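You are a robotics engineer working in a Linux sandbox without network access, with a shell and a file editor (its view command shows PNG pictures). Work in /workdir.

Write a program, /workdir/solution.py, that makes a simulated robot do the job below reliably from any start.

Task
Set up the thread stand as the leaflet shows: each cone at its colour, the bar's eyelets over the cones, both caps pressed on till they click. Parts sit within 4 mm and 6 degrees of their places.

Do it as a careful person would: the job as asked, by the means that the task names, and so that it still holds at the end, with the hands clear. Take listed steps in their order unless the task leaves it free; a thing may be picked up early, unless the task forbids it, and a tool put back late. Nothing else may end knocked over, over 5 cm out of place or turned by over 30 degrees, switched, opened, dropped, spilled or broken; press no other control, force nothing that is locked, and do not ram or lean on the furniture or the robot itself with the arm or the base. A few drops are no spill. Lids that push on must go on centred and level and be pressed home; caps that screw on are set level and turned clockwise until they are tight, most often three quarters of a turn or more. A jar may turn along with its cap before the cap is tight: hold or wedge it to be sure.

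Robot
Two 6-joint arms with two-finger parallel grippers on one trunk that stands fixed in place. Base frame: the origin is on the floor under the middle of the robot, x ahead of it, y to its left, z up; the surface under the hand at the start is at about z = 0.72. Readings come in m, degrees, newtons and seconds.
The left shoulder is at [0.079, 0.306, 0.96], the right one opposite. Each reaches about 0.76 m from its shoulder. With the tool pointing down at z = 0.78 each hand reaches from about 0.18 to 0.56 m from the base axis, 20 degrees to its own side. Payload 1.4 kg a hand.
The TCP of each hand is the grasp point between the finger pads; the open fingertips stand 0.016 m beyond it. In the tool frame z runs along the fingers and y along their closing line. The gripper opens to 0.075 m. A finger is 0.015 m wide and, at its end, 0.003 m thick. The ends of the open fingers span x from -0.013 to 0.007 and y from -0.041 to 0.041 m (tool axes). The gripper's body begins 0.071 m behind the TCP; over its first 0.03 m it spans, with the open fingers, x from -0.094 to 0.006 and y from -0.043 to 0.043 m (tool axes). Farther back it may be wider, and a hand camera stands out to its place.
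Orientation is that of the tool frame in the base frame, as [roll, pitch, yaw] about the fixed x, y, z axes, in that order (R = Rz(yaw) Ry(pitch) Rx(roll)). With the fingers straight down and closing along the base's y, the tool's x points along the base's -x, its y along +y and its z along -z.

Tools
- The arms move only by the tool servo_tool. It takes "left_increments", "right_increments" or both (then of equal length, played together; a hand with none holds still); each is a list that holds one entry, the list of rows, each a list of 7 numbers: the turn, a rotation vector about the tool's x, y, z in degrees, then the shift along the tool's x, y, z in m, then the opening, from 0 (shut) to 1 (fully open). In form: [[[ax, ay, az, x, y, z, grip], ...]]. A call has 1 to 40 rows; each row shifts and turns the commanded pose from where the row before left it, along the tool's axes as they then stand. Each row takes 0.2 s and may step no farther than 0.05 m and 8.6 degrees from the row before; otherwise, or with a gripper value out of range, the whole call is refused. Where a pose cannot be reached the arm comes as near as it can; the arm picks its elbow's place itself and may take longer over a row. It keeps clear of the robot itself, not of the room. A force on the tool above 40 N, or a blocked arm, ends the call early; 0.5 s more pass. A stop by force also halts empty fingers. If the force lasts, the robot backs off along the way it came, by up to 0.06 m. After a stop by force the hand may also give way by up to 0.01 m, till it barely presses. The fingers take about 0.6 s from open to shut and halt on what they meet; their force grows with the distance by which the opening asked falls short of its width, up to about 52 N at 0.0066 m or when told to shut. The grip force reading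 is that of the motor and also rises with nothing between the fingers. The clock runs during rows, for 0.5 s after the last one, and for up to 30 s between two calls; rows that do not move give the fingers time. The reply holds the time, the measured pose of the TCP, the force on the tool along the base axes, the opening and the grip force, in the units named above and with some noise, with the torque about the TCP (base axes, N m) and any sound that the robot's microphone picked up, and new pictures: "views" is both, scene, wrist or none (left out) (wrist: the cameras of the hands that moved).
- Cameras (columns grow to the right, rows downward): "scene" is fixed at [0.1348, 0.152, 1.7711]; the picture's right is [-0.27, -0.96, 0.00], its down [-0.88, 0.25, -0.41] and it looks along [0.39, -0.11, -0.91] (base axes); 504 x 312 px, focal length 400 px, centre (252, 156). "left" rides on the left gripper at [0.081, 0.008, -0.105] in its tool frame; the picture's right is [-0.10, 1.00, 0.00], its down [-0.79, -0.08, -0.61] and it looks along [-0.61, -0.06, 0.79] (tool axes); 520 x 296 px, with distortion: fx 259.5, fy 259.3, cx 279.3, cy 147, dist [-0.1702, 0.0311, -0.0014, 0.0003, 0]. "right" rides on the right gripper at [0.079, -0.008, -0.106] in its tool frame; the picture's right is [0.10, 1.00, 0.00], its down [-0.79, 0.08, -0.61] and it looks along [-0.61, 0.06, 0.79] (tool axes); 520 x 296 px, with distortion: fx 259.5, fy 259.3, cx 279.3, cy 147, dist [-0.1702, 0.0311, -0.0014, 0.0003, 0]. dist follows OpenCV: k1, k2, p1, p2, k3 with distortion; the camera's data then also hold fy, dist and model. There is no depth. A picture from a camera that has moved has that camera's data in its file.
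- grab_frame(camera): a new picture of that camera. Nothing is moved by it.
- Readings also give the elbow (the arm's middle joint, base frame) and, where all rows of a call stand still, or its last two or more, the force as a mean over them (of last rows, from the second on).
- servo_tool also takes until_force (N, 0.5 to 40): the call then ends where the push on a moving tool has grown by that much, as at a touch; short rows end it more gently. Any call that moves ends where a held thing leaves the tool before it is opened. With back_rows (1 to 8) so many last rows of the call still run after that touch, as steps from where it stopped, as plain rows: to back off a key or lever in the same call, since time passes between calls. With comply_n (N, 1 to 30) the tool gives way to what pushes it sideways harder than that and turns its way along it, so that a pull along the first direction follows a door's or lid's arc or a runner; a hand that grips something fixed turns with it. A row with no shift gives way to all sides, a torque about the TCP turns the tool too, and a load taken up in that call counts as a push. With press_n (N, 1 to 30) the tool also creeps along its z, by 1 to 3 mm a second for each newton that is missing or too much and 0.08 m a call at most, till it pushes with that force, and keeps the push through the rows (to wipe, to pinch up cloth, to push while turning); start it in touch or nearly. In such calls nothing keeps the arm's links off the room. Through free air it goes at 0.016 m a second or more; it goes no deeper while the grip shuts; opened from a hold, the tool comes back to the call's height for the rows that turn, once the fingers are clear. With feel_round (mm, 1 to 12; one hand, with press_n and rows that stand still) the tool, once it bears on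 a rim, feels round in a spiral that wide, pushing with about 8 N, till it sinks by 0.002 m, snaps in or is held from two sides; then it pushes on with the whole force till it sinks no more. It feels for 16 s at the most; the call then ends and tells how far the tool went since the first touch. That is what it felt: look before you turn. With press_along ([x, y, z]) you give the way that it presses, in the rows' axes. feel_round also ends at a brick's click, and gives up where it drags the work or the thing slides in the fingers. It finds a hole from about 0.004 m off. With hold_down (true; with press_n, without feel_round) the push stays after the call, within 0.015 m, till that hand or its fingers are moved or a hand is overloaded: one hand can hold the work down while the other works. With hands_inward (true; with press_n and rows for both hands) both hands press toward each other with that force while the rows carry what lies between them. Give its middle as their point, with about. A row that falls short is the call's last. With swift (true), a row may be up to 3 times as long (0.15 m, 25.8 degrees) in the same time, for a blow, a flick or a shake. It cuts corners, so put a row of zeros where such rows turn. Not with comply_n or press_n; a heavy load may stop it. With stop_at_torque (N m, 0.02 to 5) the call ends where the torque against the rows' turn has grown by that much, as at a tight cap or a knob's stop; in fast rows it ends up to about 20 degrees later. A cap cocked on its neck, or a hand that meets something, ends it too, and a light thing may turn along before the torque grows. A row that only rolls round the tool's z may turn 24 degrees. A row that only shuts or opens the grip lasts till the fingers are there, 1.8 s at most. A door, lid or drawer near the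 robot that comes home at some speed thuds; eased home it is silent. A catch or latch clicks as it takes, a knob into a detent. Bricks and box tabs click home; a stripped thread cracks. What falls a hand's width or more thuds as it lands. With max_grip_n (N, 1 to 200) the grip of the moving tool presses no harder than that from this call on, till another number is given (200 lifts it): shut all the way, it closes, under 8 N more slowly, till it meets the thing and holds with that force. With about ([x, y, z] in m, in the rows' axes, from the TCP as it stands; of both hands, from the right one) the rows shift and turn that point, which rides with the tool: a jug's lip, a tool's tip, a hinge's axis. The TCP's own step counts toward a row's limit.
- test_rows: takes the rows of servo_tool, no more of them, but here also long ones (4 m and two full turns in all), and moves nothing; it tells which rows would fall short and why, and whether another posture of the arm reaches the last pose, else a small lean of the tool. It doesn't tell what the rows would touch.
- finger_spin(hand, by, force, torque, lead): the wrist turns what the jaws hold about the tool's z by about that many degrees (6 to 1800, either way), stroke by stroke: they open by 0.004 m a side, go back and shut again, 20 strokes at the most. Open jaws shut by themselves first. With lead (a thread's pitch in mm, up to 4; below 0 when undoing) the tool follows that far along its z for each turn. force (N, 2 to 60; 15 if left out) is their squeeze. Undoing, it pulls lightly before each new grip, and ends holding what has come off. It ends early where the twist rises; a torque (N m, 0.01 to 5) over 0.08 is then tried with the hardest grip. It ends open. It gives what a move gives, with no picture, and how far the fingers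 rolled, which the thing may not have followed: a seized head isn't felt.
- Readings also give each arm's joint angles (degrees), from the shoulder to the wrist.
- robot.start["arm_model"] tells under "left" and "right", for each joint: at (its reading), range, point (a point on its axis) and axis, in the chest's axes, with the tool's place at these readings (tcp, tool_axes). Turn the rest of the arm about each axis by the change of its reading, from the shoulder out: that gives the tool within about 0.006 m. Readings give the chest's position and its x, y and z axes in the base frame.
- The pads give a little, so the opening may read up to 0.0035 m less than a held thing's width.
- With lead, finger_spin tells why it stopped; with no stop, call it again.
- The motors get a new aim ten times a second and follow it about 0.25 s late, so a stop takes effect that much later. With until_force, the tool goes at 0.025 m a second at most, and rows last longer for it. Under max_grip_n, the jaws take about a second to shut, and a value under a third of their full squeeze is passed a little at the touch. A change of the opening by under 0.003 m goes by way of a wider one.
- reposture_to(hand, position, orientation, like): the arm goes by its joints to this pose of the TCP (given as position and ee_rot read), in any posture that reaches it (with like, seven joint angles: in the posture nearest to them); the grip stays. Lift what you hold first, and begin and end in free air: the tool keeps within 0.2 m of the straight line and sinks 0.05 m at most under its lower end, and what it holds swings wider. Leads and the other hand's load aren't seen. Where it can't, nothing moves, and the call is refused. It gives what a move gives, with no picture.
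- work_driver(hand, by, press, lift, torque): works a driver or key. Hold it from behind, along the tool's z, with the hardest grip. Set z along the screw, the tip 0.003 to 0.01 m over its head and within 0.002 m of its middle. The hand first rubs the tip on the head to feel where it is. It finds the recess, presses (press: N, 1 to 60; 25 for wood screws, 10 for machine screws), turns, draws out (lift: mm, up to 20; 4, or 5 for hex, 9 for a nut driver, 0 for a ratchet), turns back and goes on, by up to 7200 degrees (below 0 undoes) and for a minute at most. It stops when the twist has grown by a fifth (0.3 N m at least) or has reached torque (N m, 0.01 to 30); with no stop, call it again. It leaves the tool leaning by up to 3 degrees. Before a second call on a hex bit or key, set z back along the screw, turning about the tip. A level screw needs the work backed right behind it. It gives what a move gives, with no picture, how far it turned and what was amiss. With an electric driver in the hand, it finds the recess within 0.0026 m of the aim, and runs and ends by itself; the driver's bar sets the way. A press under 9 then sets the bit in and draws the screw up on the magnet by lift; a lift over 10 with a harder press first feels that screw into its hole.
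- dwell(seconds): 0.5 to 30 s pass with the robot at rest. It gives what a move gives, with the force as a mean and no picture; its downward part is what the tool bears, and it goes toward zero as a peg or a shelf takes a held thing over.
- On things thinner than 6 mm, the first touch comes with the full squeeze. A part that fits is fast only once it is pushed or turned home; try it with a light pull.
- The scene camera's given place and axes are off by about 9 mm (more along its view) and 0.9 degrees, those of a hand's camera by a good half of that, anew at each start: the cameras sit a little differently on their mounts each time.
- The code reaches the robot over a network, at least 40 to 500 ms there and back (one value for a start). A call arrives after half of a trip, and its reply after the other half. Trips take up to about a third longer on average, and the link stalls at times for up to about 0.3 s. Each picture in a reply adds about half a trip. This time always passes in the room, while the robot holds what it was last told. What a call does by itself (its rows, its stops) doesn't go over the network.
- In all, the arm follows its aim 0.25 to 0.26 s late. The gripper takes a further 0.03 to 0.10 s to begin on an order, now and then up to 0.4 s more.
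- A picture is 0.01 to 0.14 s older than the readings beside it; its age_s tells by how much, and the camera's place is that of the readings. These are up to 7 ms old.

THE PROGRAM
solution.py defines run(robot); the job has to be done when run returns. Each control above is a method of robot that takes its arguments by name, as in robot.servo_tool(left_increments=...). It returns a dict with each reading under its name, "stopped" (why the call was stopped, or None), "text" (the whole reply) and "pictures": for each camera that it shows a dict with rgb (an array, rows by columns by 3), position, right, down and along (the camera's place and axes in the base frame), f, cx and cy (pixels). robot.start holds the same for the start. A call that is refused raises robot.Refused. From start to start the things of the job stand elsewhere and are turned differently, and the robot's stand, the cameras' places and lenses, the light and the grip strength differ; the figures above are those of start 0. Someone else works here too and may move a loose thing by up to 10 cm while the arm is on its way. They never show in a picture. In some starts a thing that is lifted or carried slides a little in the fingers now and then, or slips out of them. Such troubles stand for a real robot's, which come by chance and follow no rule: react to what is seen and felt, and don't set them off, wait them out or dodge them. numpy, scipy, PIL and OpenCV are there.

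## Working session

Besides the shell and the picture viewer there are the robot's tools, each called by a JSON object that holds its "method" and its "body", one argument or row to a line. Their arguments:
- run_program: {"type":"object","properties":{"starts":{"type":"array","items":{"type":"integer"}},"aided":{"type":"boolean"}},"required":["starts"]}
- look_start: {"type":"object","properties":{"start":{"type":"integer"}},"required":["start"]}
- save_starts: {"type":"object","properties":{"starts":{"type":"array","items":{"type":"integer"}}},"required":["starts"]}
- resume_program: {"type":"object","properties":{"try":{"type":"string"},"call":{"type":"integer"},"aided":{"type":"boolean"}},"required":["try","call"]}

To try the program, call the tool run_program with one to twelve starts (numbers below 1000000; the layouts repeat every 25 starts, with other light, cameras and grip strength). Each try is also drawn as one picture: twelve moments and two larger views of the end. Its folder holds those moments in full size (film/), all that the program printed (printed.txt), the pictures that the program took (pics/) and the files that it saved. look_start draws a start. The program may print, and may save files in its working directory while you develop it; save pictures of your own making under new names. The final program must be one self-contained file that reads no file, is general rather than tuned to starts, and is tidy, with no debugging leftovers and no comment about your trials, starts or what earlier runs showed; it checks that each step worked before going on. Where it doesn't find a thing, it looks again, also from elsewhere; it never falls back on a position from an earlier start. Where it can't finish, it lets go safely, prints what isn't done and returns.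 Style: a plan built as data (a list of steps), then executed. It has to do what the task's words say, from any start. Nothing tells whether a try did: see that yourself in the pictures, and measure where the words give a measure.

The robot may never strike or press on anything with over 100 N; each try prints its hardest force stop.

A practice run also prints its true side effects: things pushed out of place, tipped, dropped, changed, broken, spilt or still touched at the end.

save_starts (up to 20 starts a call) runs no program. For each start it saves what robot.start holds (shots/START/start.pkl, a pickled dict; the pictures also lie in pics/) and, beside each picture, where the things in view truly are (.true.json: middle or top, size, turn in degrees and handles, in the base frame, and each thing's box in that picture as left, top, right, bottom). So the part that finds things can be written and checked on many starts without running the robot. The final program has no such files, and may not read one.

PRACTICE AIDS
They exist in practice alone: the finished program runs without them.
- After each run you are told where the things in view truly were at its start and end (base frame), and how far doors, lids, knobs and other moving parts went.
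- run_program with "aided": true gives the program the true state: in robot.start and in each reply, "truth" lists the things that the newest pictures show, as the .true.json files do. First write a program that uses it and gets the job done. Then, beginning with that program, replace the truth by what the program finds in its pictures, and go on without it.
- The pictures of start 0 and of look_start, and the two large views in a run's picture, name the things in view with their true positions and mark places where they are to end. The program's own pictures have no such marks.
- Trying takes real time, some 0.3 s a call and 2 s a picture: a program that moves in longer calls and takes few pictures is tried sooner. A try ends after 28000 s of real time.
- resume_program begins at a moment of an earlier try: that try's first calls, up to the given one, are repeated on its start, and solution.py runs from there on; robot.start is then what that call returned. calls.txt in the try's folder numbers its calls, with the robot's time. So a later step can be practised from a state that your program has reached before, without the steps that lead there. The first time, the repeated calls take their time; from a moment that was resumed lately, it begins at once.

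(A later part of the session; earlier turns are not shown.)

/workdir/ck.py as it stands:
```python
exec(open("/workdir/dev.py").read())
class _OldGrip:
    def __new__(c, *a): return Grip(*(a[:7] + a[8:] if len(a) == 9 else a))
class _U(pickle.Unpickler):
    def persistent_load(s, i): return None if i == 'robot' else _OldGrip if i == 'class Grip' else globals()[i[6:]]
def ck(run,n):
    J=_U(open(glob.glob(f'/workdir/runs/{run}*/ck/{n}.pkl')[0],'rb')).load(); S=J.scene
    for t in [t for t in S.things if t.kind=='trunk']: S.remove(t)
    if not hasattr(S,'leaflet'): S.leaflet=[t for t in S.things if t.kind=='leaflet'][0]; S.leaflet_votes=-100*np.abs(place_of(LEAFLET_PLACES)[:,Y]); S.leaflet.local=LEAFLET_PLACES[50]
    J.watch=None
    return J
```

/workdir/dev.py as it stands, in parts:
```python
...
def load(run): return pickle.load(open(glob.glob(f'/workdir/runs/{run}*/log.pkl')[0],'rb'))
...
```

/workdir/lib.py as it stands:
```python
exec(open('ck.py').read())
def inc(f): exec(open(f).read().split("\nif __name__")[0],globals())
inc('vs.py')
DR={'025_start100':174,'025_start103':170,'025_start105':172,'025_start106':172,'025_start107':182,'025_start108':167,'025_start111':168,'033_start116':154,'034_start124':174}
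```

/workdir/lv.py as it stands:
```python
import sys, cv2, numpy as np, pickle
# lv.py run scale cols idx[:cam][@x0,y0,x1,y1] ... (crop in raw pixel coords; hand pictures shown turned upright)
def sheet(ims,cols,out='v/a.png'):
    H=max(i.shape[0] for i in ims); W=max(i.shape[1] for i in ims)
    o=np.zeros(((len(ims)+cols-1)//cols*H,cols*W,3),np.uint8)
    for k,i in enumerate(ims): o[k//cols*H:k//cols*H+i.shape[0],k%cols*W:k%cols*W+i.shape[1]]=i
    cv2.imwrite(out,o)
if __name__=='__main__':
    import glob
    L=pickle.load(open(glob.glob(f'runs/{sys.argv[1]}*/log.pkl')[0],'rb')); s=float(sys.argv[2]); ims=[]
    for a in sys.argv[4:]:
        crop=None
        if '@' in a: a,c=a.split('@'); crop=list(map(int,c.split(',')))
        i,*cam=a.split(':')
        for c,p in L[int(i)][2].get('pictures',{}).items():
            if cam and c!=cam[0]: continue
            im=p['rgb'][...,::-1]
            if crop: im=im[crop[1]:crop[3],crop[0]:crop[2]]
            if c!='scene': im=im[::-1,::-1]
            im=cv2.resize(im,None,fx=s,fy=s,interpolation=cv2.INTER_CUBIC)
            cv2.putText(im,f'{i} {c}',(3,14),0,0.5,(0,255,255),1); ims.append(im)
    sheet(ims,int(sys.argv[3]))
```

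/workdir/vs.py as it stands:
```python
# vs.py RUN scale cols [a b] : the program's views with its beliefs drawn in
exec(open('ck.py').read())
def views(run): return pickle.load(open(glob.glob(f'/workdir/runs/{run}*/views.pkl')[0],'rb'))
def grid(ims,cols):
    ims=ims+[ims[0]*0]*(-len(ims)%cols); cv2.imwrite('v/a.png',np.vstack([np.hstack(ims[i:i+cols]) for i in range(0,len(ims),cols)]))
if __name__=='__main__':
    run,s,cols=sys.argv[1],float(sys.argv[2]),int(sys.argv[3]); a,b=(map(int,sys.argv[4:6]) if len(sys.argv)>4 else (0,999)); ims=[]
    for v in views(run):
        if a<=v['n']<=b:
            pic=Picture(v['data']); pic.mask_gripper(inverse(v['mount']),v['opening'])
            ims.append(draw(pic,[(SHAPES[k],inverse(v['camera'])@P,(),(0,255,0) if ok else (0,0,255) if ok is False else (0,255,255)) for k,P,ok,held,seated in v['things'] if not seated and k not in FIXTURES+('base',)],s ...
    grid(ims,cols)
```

```bash
cd /workdir && python vs.py 035_start153 1.0 3 158 168 && ls runs/035_start154/pics | tail -5 && cat runs/035_start154/pics/$(ls runs/035_start154/pics | grep json | tail -1) | head -c 600; cat dev.py
```

```text
251_left.png
252_left.json
252_left.png
253_left.json
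253_left.png
{"position": [0.2391, 0.3044, 1.1242], "right": [0.1248, 0.992, -0.0185], "down": [0.7829, -0.087, 0.616], "along": [0.6095, -0.0913, -0.7876], "f": 259.5, "cx": 279.3, "cy": 147.0, "fy": 259.3, "dist": [-0.1702, 0.0311, -0.0014, 0.0003, 0], "model": "radial", "age_s": 0.041}import glob,pickle,json,sys,os,time
for _f in sorted(glob.glob('/workdir/src/[a-y]_*.py')): exec(compile(open(_f).read(),_f,'exec'))
np.set_printoptions(suppress=True,linewidth=170,precision=2)
from lv import sheet
U=np.array([1e3]*3+[1/DEG]*3)
def load(run): return pickle.load(open(glob.glob(f'/workdir/runs/{run}*/log.pkl')[0],'rb'))
def draw(pic,items,s=2,crop=None,text=''):
    im=cv2.resize(pic.rgb.astype(np.uint8)[...,::-1],None,fx=s,fy=s,interpolation=cv2.INTER_CUBIC)
    for shape,T,*o in items:
        col=o[1] if len(o)>1 else (0,255,0)
        for u in pic.outline(shape,T,o[0] if o else ())[1]: cv2.circle(im,tuple(np.round(((u+.5)*s-.5)*8).astype(int)),6,col,-1,cv2.LINE_AA,3)
    if crop is not None:
        x0,y0,x1,y1=[int(max(0,c*s)) for c in crop]; im=im[y0:y1,x0:x1]
    im=np.ascontiguousarray(im[::-1,::-1]); cv2.putText(im,text,(3,14),0,0.5,(0,255,255),1); return im
```

View /workdir/v/a.png

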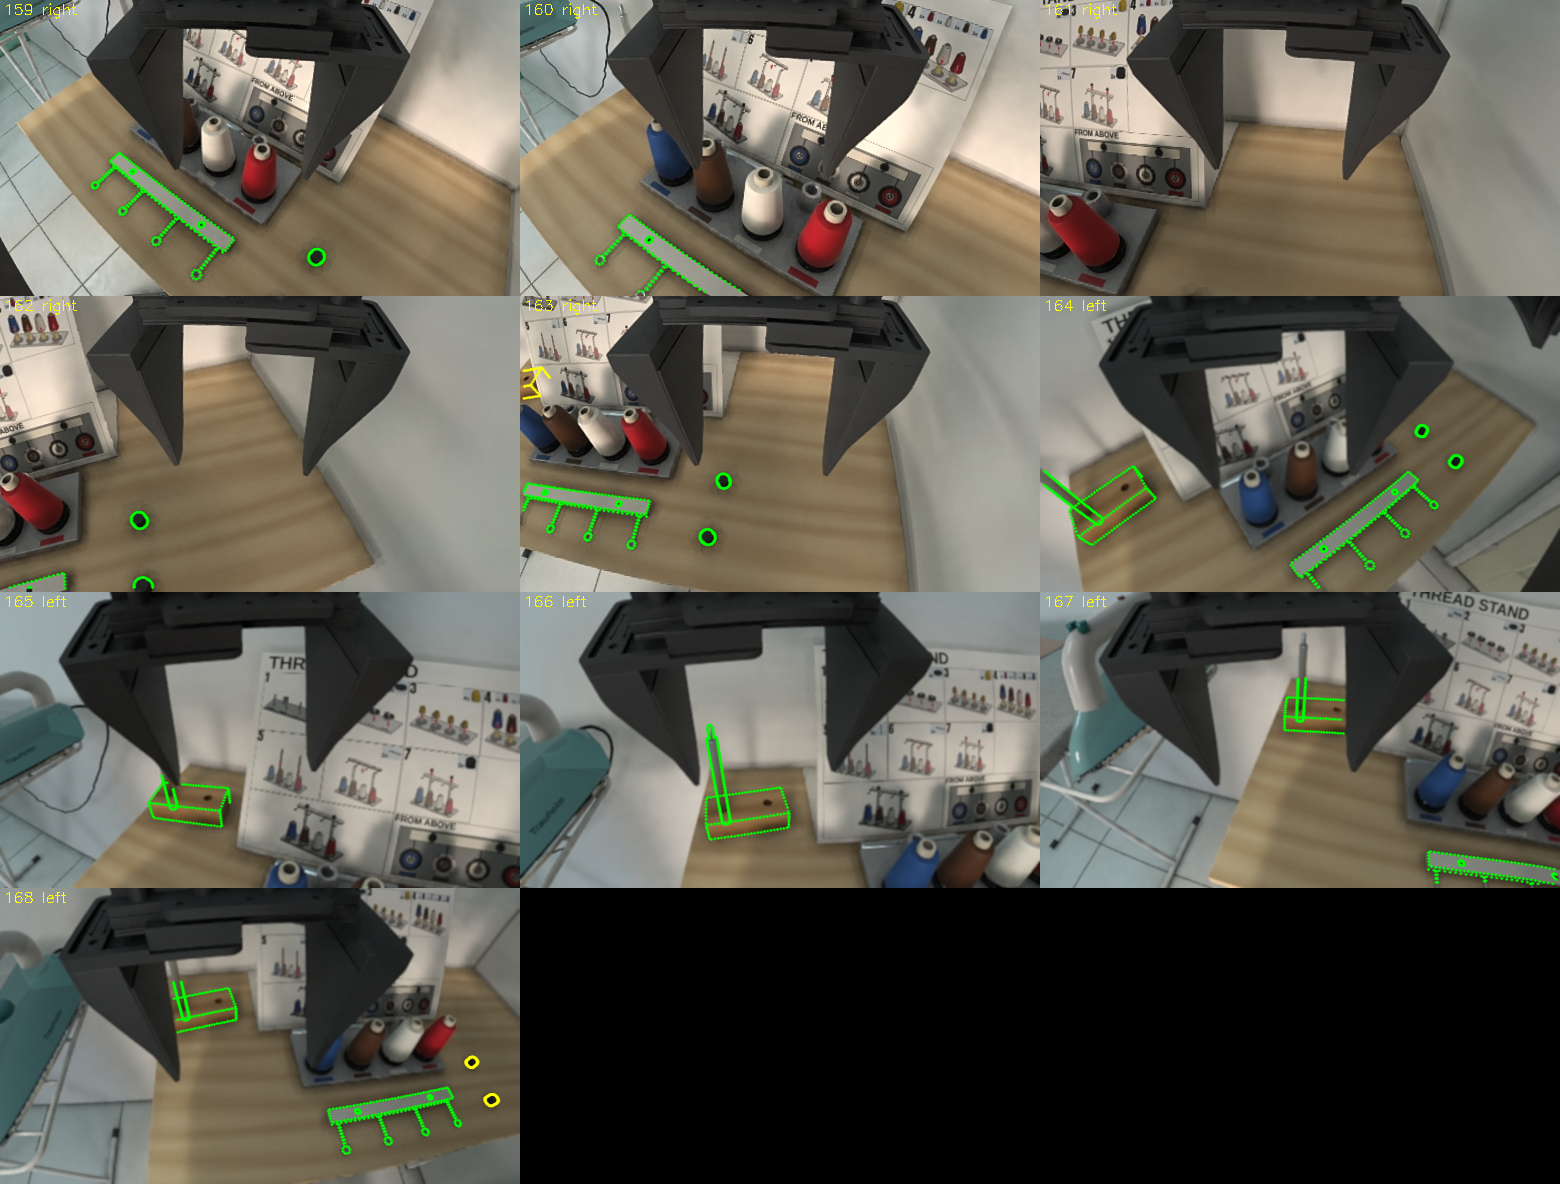

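```bash
cd /workdir && python - <<'E'
import cv2,numpy as np,glob
ims=[cv2.resize(cv2.imread(f),None,fx=1.5,fy=1.5,interpolation=cv2.INTER_CUBIC) for f in [glob.glob('runs/035_start%d/pics/*scene.png'%s)[0] if glob.glob('runs/035_start%d/pics/*scene.png'%s) else 'shots/%d/pics/000_scene.png'%(s%25) for s in (151,153,159,161)]]
cv2.imwrite('v/a.png',np.vstack([np.hstack(ims[:2]),np.hstack(ims[2:])]))
E
ls runs/035_start153/film runs/035_start153/pics | head -30; ls shots | head -30 | tr '\n' ' '; ls shots/1/pics
```

```text
runs/035_start153/film:
00_0s.png
01_44s.png
02_84s.png
03_131s.png
04_199s.png
05_279s.png
06_400s.png
07_554s.png
08_788s.png
09_986s.png
10_1194s.png
11_1389s.png

runs/035_start153/pics:
000_left.json
000_left.png
000_right.json
000_right.png
000_scene.json
000_scene.png
007_right.json
007_right.png
008_right.json
008_right.png
010_right.json
010_right.png
012_right.json
012_right.png
013_right.json
0 1 10 11 12 13 14 15 16 17 18 19 2 20 21 22 23 24 3 4 5 6 7 8 9 000_left.json
000_left.png
000_left.true.json
000_right.json
000_right.png
000_right.true.json
000_scene.json
000_scene.png
000_scene.true.json
```

View /workdir/v/a.png

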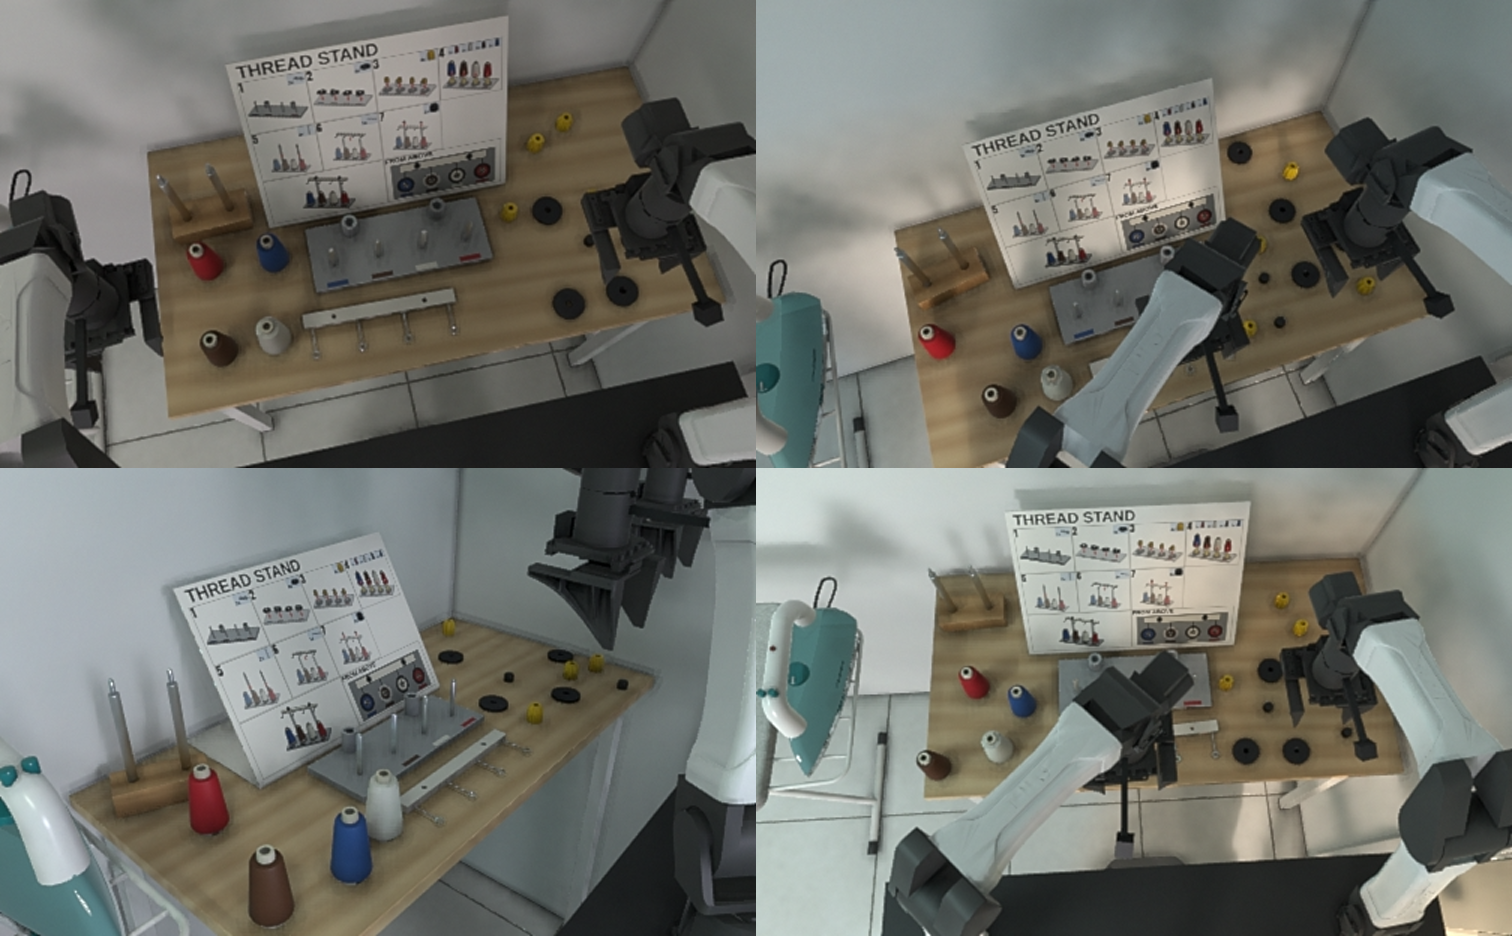

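```bash
cd /workdir && grep -H "FORCED DROP \(bar\|.*cone\)" runs/0*/out.txt | cut -c1-120; awk '/FORCED DROP bar/{p=1} p' runs/035_start156/out.txt | cut -c1-170 | head -30; for s in 150 160 161 151; do echo == $s; awk '/FORCED DROP/{p=1} p' runs/035_start$s/out.txt | grep -E "FORCED|fallen|==|MISHAP|mishap|seated" | cut -c1-170 | head -24; done
```

```text
runs/025_start101/out.txt:167 FORCED DROP blue cone 0.93 [  3.22 120.25  99.63]
runs/025_start101/out.txt:220 FORCED DROP bar 0.98 [ 53.07   4.78 219.65]
runs/025_start102/out.txt:156 FORCED DROP white cone 0.63 [-45.78  32.64  87.84]
runs/025_start104/out.txt:111 FORCED DROP red cone 0.47 [ 47.64 108.11 103.97]
runs/025_start105/out.txt:128 FORCED DROP brown cone 0.49 [-28.79 154.77  96.47]
runs/025_start107/out.txt:145 FORCED DROP brown cone 0.22 [-103.74  271.55   55.97]
runs/025_start108/out.txt:109 FORCED DROP red cone 0.35 [ 11.04 212.67 123.79]
runs/025_start110/out.txt:165 FORCED DROP brown cone 0.89 [-32.42  61.13 107.6 ]
runs/035_start156/out.txt:236 FORCED DROP bar 0.53 [ -3.48 -11.59 184.23]
236 FORCED DROP bar 0.53 [ -3.48 -11.59 184.23]
236 mishap in fit: forced
236 MISHAP forced
238 CHECKPOINT t=812 real=1604
238 seek bar [ 0.48 -0.04  0.91]
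239 look at [ 0.48 -0.04  0.74] right 0 [ 0.32 -0.04  0.96]
240 look at [ 0.46 -0.02  0.74] right -30 [ 0.31 -0.06  0.96]
241 look at [ 0.46 -0.02  0.74] right 40 [ 0.39 -0.17  0.96]
242 look at [ 0.48 -0.04  0.74] right 60 [ 0.43 -0.18  0.96]
243 look at [ 0.48 -0.04  0.74] right -60 [ 0.32 -0.02  0.96]
244 look at [ 0.46 -0.03  0.74] right -30 [ 0.31 -0.06  0.96]
245 look at [ 0.46 -0.03  0.74] right 40 [ 0.39 -0.17  0.96]
246 view (0.36, -0.13, 0.97, 30, 0) []
247 look at [ 0.46 -0.03  0.74] right -30 [ 0.31 -0.06  0.96]
248 look at [ 0.46 -0.03  0.74] right 40 [ 0.39 -0.17  0.96]
249 view (0.4, -0.04, 0.93, 25, 5) []
250 look at [ 0.46 -0.03  0.74] right -30 [ 0.31 -0.06  0.96]
251 look at [ 0.46 -0.03  0.74] right 40 [ 0.39 -0.17  0.96]
252 view (0.46, -0.3, 0.92, 0, 10) ['bar']
253 view (0.33, -0.33, 0.94, -25, 0) ['bar']
254    misses [('blue cone', 0.49, 104, 0.2, 0.86), ('brown cone', 0.43, 110, 0.2, 0.92), ('mast', 0.53, 101, 0.2, 0.73)]
254 view (0.33, -0.29, 0.97, 0, -5) []
255 look at [ 0.45 -0.02  0.73] right -30 [ 0.31 -0.06  0.95]
256 look at [ 0.45 -0.02  0.73] right 40 [ 0.39 -0.16  0.95]
258 view (0.36, 0.15, 0.99, -25, 0) []
260 look at [ 0.45 -0.02  0.75] right -30 [ 0.3  -0.06  0.98]
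261 look at [ 0.45 -0.02  0.75] right 40 [ 0.39 -0.16  0.97]
263 view (0.42, 0.15, 0.98, 25, 25) ['bar']
264 view (0.42, 0.3, 0.99, 5, 20) ['bar']
265 view (0.3, 0.33, 0.98, 20, 5) ['bar']
== 150
153 FORCED DROP mast 0.93 [54.05 73.17 86.68]
153 mishap in fit: forced
153 MISHAP forced
166 fallen [0.63 0.08 0.81] [ 0.5  -0.12  0.86] 17.246109 [0.09 0.73 3.49 0.   0.81 0.   1.69 5.43 5.   0.  ]
166 == ('mast', 0) direct left (0, 0, 148) cost 0.03 tilt 50 [0.6  0.36 0.72] lean 0
187 mishap in fit: a place is out of reach
188 mishap in fit: the mast lies badly in the hand
188 mishap in fit: the mast lies badly in the hand
188 MISHAP the mast lies badly in the hand
201 fallen [0.71 0.37 0.78] [ 0.73  0.49 -0.48] 18.863472 [ 0.    0.    0.    0.   -1.97  6.32 10.06  3.88  0.58  0.  ]
211 fallen [0.61 0.08 0.81] [ 0.61 -0.04  0.79] 20.72895 [-0.73  1.77  5.29  0.    0.24  0.    1.31  7.24  5.62  0.  ]
== 160
165 FORCED DROP mast 0.38 [ 94.66 215.97  70.77]
165 mishap in fit: forced
165 MISHAP forced
178 fallen [0.37 0.39 0.76] [-0.12 -0.91  0.4 ] 19.24812 [11.58 10.57  0.    0.    0.    0.    0.    0.   -1.59 -1.32]
178 == ('mast', 0) direct left (0, 0, 148) cost 0.02 tilt 50 [0.61 0.35 0.72] lean 0
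200 seated True [ 0.06 -0.08 -0.24  0.03  0.03  0.  ]
200 == ('mast', 1) direct left (0, 0, 148) cost 0.40 tilt 50 [0.38 0.48 0.72] lean 67
203 MISHAP the mast is not where it was
214 fallen [0.37 0.37 0.72] [-0.89 -0.46  0.05] 38.450546 [7.96 9.48 0.   0.   0.   0.   1.84 0.   9.69 9.48]
214 == ('mast', 1) ('relay', array([0.41, 0.19, 0.73]), np.float64(90.0)) left (0, 0, 145) cost 2.58 tilt 110 [0.46 0.41 0.72] lean 87
222 == ('mast', 1) direct left (0, 0, 145) cost 1.50 tilt 95 [0.32 0.35 0.73] lean 90
233 FORCED DROP mast 0.80 [-73.17  29.64 177.39]
233 mishap in fit: forced
233 MISHAP forced
246 fallen [0.37 0.4  0.76] [-0.12 -0.91  0.4 ] 19.97258 [11.88 10.84  0.    0.    0.    0.    0.    0.   -1.37 -1.37]
246 == ('mast', 1) direct left (0, 0, 128) cost 0.74 tilt 35 [0.38 0.48 0.72] lean 67
248 MISHAP the mast is not where it was
259 fallen [0.37 0.07 0.74] [ 0.76 -0.65 -0.06] 19.970272 [1.6  4.3  0.   0.   1.35 4.24 0.   0.   4.42 4.06]
259 == ('mast', 1) ('relay', array([0.34, 0.25, 0.73]), np.float64(90.0)) left (0, 0, 50) cost 2.23 tilt 100 [0.3  0.13 0.75] lean 93
261 MISHAP the mast is not where it was
272 fallen [0.38 0.07 0.74] [ 0.75 -0.66 -0.07] 19.909334 [1.6  4.13 0.   0.   1.95 3.86 0.   0.   4.54 3.82]
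272 == ('mast', 1) ('relay', array([0.34, 0.25, 0.73]), np.float64(90.0)) left (0, 0, 50) cost 2.87 tilt 110 [0.31 0.14 0.75] lean 94
274 MISHAP the mast is not where it was
285 fallen [0.37 0.07 0.74] [ 0.76 -0.64 -0.04] 19.446117 [1.29 4.3  0.   0.   1.32 4.18 0.   0.   4.33 4.02]
== 161
172 FORCED DROP mast 0.48 [ 92.67 286.48  99.31]
172 mishap in fit: forced
172 MISHAP forced
185 fallen [0.35 0.33 0.79] [-0.07 -0.8   0.59] 13.376076 [ 8.63  5.47  0.    0.    0.    0.    0.    0.   -0.13 -0.59]
185 == ('mast', 0) direct left (0, 0, 148) cost 0.02 tilt 50 [0.68 0.3  0.72] lean 0
203 seated True [ 0.05 -0.08 -0.14 -0.04  0.22  0.  ]
214 fallen [0.69 0.33 0.81] [-0.78 -0.07  0.62] 25.765232 [ 0.    0.    0.    0.   -0.32  0.64  0.86  8.97  7.15  8.46]
214 == ('mast', 1) direct left (0, 0, 128) cost 0.73 tilt 40 [0.76 0.33 0.75] lean 51
216 MISHAP the mast is not where it was
227 fallen [0.62 0.32 0.76] [ 0.94 -0.04  0.34] 25.555159 [0.   0.4  0.   0.   0.34 4.42 4.87 5.9  3.78 5.85]
227 == ('mast', 1) ('relay', array([0.34, 0.22, 0.73]), np.float64(90.0)) left (0, 0, 145) cost 2.07 tilt 110 [0.53 0.33 0.73] lean 70
237 == ('mast', 1) direct left (0, 0, 145) cost 0.70 tilt 85 [0.34 0.22 0.73] lean 90
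243 FORCED DROP mast 0.73 [-78.04  22.36 195.77]
243 mishap in fit: forced
243 MISHAP forced
256 fallen [0.4  0.07 0.74] [ 0.8  -0.6  -0.01] 20.543276 [2.36 3.27 0.   0.   1.7  3.73 0.   2.76 3.82 2.9 ]
256 == ('mast', 1) ('relay', array([0.34, 0.16, 0.73]), np.float64(90.0)) left (0, 0, 50) cost 2.95 tilt 90 [0.33 0.12 0.74] lean 91
258 MISHAP the mast is not where it was
269 fallen [0.4  0.07 0.74] [ 0.81 -0.58 -0.01] 21.05138 [2.52 3.29 0.   0.   1.72 3.51 0.   2.92 4.06 3.04]
269 == ('mast', 1) ('relay', array([0.36, 0.3 , 0.73]), np.float64(90.0)) left (0, 0, 50) cost 2.86 tilt 115 [0.32 0.12 0.74] lean 91
271 MISHAP the mast is not where it was
282 fallen [0.4  0.06 0.75] [ 0.81 -0.57 -0.16] 21.918163 [0.7  3.63 0.   0.   1.32 4.8  0.   2.17 4.56 4.73]
282 == ('mast', 1) ('relay', array([0.36, 0.3 , 0.73]), np.float64(90.0)) left (0, 0, 80) cost 2.39 tilt 110 [0.33 0.12 0.77] lean 99
284 MISHAP the mast is not where it was
== 151
151 FORCED DROP mast 0.29 [ 92.38 228.59  69.96]
151 mishap in fit: forced
151 MISHAP forced
164 fallen [0.47 0.17 0.73] [-0.91 -0.4   0.08] 54.46811 [ 4.04  7.37  0.    0.    5.36 10.5   2.67  4.42  9.27 10.84]
164 == ('mast', 0) direct left (0, 0, 148) cost 0.04 tilt 50 [0.58 0.31 0.72] lean 0
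182 seated True [ 0.32 -0.03  0.26 -0.02 -0.01 -0.  ]
182 == ('mast', 1) direct right (0, 0, 148) cost 2.66 tilt 55 [0.54 0.2  0.72] lean 85
185 MISHAP the way to the mast is not free
185 == ('mast', 1) direct left (0, 0, 145) cost 2.39 tilt 90 [0.38 0.13 0.74] lean 93
193 FORCED DROP mast 0.80 [-67.41  37.82 193.47]
193 mishap in fit: forced
193 MISHAP forced
```

```bash
cd /workdir && cat > t82.py <<'E'
exec(open('lib.py').read())
for run,a in (('035_start160',233),('035_start161',243),('035_start150',153),('035_start156',236)):
    L=load(run); last=None
    for i,(n,k,r) in enumerate(L):
        if i>=a and r.get('truth'):
            t=[{k:v for k,v in x.items() if k not in('box','size','name')} for x in r['truth'] if x['name'] in (('guide bar',) if a==236 else ('mast',))]
            s=str(t)
            if s!=last and t and i<a+45: print(run[-3:],i,s[:330])
            last=s if t else last
E
python t82.py | head -40; python vs.py 035_start160 0.75 4 250 261
```

```text
160 233 [{'centre': [0.513, 0.095, 0.827], 'yaw': -40.0, 'tilt': 0, 'foot_top_z': [0.734, 0.92]}, {'centre': [0.476, 0.008, 0.741], 'yaw': 58.0, 'tilt': 90, 'foot_top_z': [0.731, 0.751]}]
161 243 [{'centre': [0.522, 0.013, 0.741], 'yaw': 62.0, 'tilt': 90, 'foot_top_z': [0.731, 0.751]}, {'centre': [0.563, 0.095, 0.827], 'yaw': -22.0, 'tilt': 0, 'foot_top_z': [0.734, 0.92]}]
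150 153 [{'centre': [0.622, 0.364, 0.817], 'yaw': -7.0, 'tilt': 0, 'foot_top_z': [0.724, 0.91]}, {'centre': [0.565, 0.093, 0.861], 'yaw': -29.0, 'tilt': 4, 'foot_top_z': [0.767, 0.954]}]
150 154 [{'centre': [0.622, 0.364, 0.817], 'yaw': -7.0, 'tilt': 0, 'foot_top_z': [0.724, 0.91]}, {'centre': [0.626, 0.082, 0.83], 'yaw': -31.0, 'tilt': 47, 'foot_top_z': [0.76, 0.899]}]
150 170 [{'centre': [0.622, 0.365, 0.817], 'yaw': -7.0, 'tilt': 1, 'foot_top_z': [0.724, 0.91]}, {'centre': [0.626, 0.082, 0.83], 'yaw': -31.0, 'tilt': 47, 'foot_top_z': [0.76, 0.899]}]
150 171 [{'centre': [0.621, 0.364, 0.861], 'yaw': -7.0, 'tilt': 1, 'foot_top_z': [0.768, 0.954]}, {'centre': [0.626, 0.082, 0.83], 'yaw': -31.0, 'tilt': 47, 'foot_top_z': [0.76, 0.899]}]
150 172 [{'centre': [0.561, 0.093, 0.904], 'yaw': -37.0, 'tilt': 0, 'foot_top_z': [0.811, 0.997]}, {'centre': [0.626, 0.082, 0.83], 'yaw': -31.0, 'tilt': 47, 'foot_top_z': [0.76, 0.899]}]
150 174 [{'centre': [0.562, 0.094, 0.874], 'yaw': -37.0, 'tilt': 1, 'foot_top_z': [0.781, 0.967]}, {'centre': [0.626, 0.082, 0.829], 'yaw': -31.0, 'tilt': 47, 'foot_top_z': [0.76, 0.899]}]
150 175 [{'centre': [0.562, 0.095, 0.874], 'yaw': -37.0, 'tilt': 1, 'foot_top_z': [0.781, 0.967]}, {'centre': [0.626, 0.082, 0.829], 'yaw': -31.0, 'tilt': 47, 'foot_top_z': [0.76, 0.899]}]
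150 176 [{'centre': [0.564, 0.094, 0.874], 'yaw': -37.0, 'tilt': 3, 'foot_top_z': [0.781, 0.967]}, {'centre': [0.626, 0.082, 0.829], 'yaw': -31.0, 'tilt': 47, 'foot_top_z': [0.76, 0.899]}]
150 177 [{'centre': [0.564, 0.094, 0.874], 'yaw': -37.0, 'tilt': 3, 'foot_top_z': [0.78, 0.967]}, {'centre': [0.626, 0.082, 0.829], 'yaw': -31.0, 'tilt': 47, 'foot_top_z': [0.76, 0.899]}]
150 178 [{'centre': [0.56, 0.095, 0.861], 'yaw': -37.0, 'tilt': 8, 'foot_top_z': [0.768, 0.954]}, {'centre': [0.626, 0.082, 0.83], 'yaw': -31.0, 'tilt': 47, 'foot_top_z': [0.76, 0.899]}]
150 179 [{'centre': [0.561, 0.095, 0.861], 'yaw': -37.0, 'tilt': 8, 'foot_top_z': [0.768, 0.954]}, {'centre': [0.626, 0.082, 0.83], 'yaw': -32.0, 'tilt': 47, 'foot_top_z': [0.76, 0.9]}]
150 180 [{'centre': [0.561, 0.095, 0.861], 'yaw': -36.0, 'tilt': 8, 'foot_top_z': [0.768, 0.954]}, {'centre': [0.626, 0.082, 0.83], 'yaw': -33.0, 'tilt': 47, 'foot_top_z': [0.76, 0.9]}]
150 181 [{'centre': [0.561, 0.095, 0.861], 'yaw': -36.0, 'tilt': 8, 'foot_top_z': [0.768, 0.954]}, {'centre': [0.626, 0.082, 0.83], 'yaw': -32.0, 'tilt': 47, 'foot_top_z': [0.76, 0.9]}]
150 182 [{'centre': [0.562, 0.094, 0.861], 'yaw': -36.0, 'tilt': 9, 'foot_top_z': [0.768, 0.954]}, {'centre': [0.626, 0.081, 0.83], 'yaw': -30.0, 'tilt': 47, 'foot_top_z': [0.76, 0.9]}]
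150 183 [{'centre': [0.562, 0.093, 0.861], 'yaw': -36.0, 'tilt': 9, 'foot_top_z': [0.768, 0.954]}, {'centre': [0.626, 0.081, 0.83], 'yaw': -31.0, 'tilt': 47, 'foot_top_z': [0.76, 0.9]}]
150 184 [{'centre': [0.565, 0.092, 0.86], 'yaw': -36.0, 'tilt': 11, 'foot_top_z': [0.768, 0.953]}, {'centre': [0.626, 0.081, 0.83], 'yaw': -31.0, 'tilt': 47, 'foot_top_z': [0.76, 0.9]}]
150 186 [{'centre': [0.562, 0.094, 0.861], 'yaw': -36.0, 'tilt': 8, 'foot_top_z': [0.768, 0.954]}, {'centre': [0.626, 0.081, 0.83], 'yaw': -30.0, 'tilt': 47, 'foot_top_z': [0.76, 0.9]}]
150 188 [{'centre': [0.562, 0.094, 0.887], 'yaw': -36.0, 'tilt': 9, 'foot_top_z': [0.794, 0.98]}, {'centre': [0.625, 0.081, 0.829], 'yaw': -31.0, 'tilt': 47, 'foot_top_z': [0.76, 0.899]}]
150 189 [{'centre': [0.562, 0.004, 0.741], 'yaw': 21.0, 'tilt': 90, 'foot_top_z': [0.733, 0.749]}, {'centre': [0.626, 0.081, 0.829], 'yaw': -31.0, 'tilt': 47, 'foot_top_z': [0.76, 0.899]}]
156 236 [{'centre': [0.436, -0.03, 0.732], 'yaw': -90.0, 'tilt': 16, 'foot_top_z': [0.716, 0.748]}]
```

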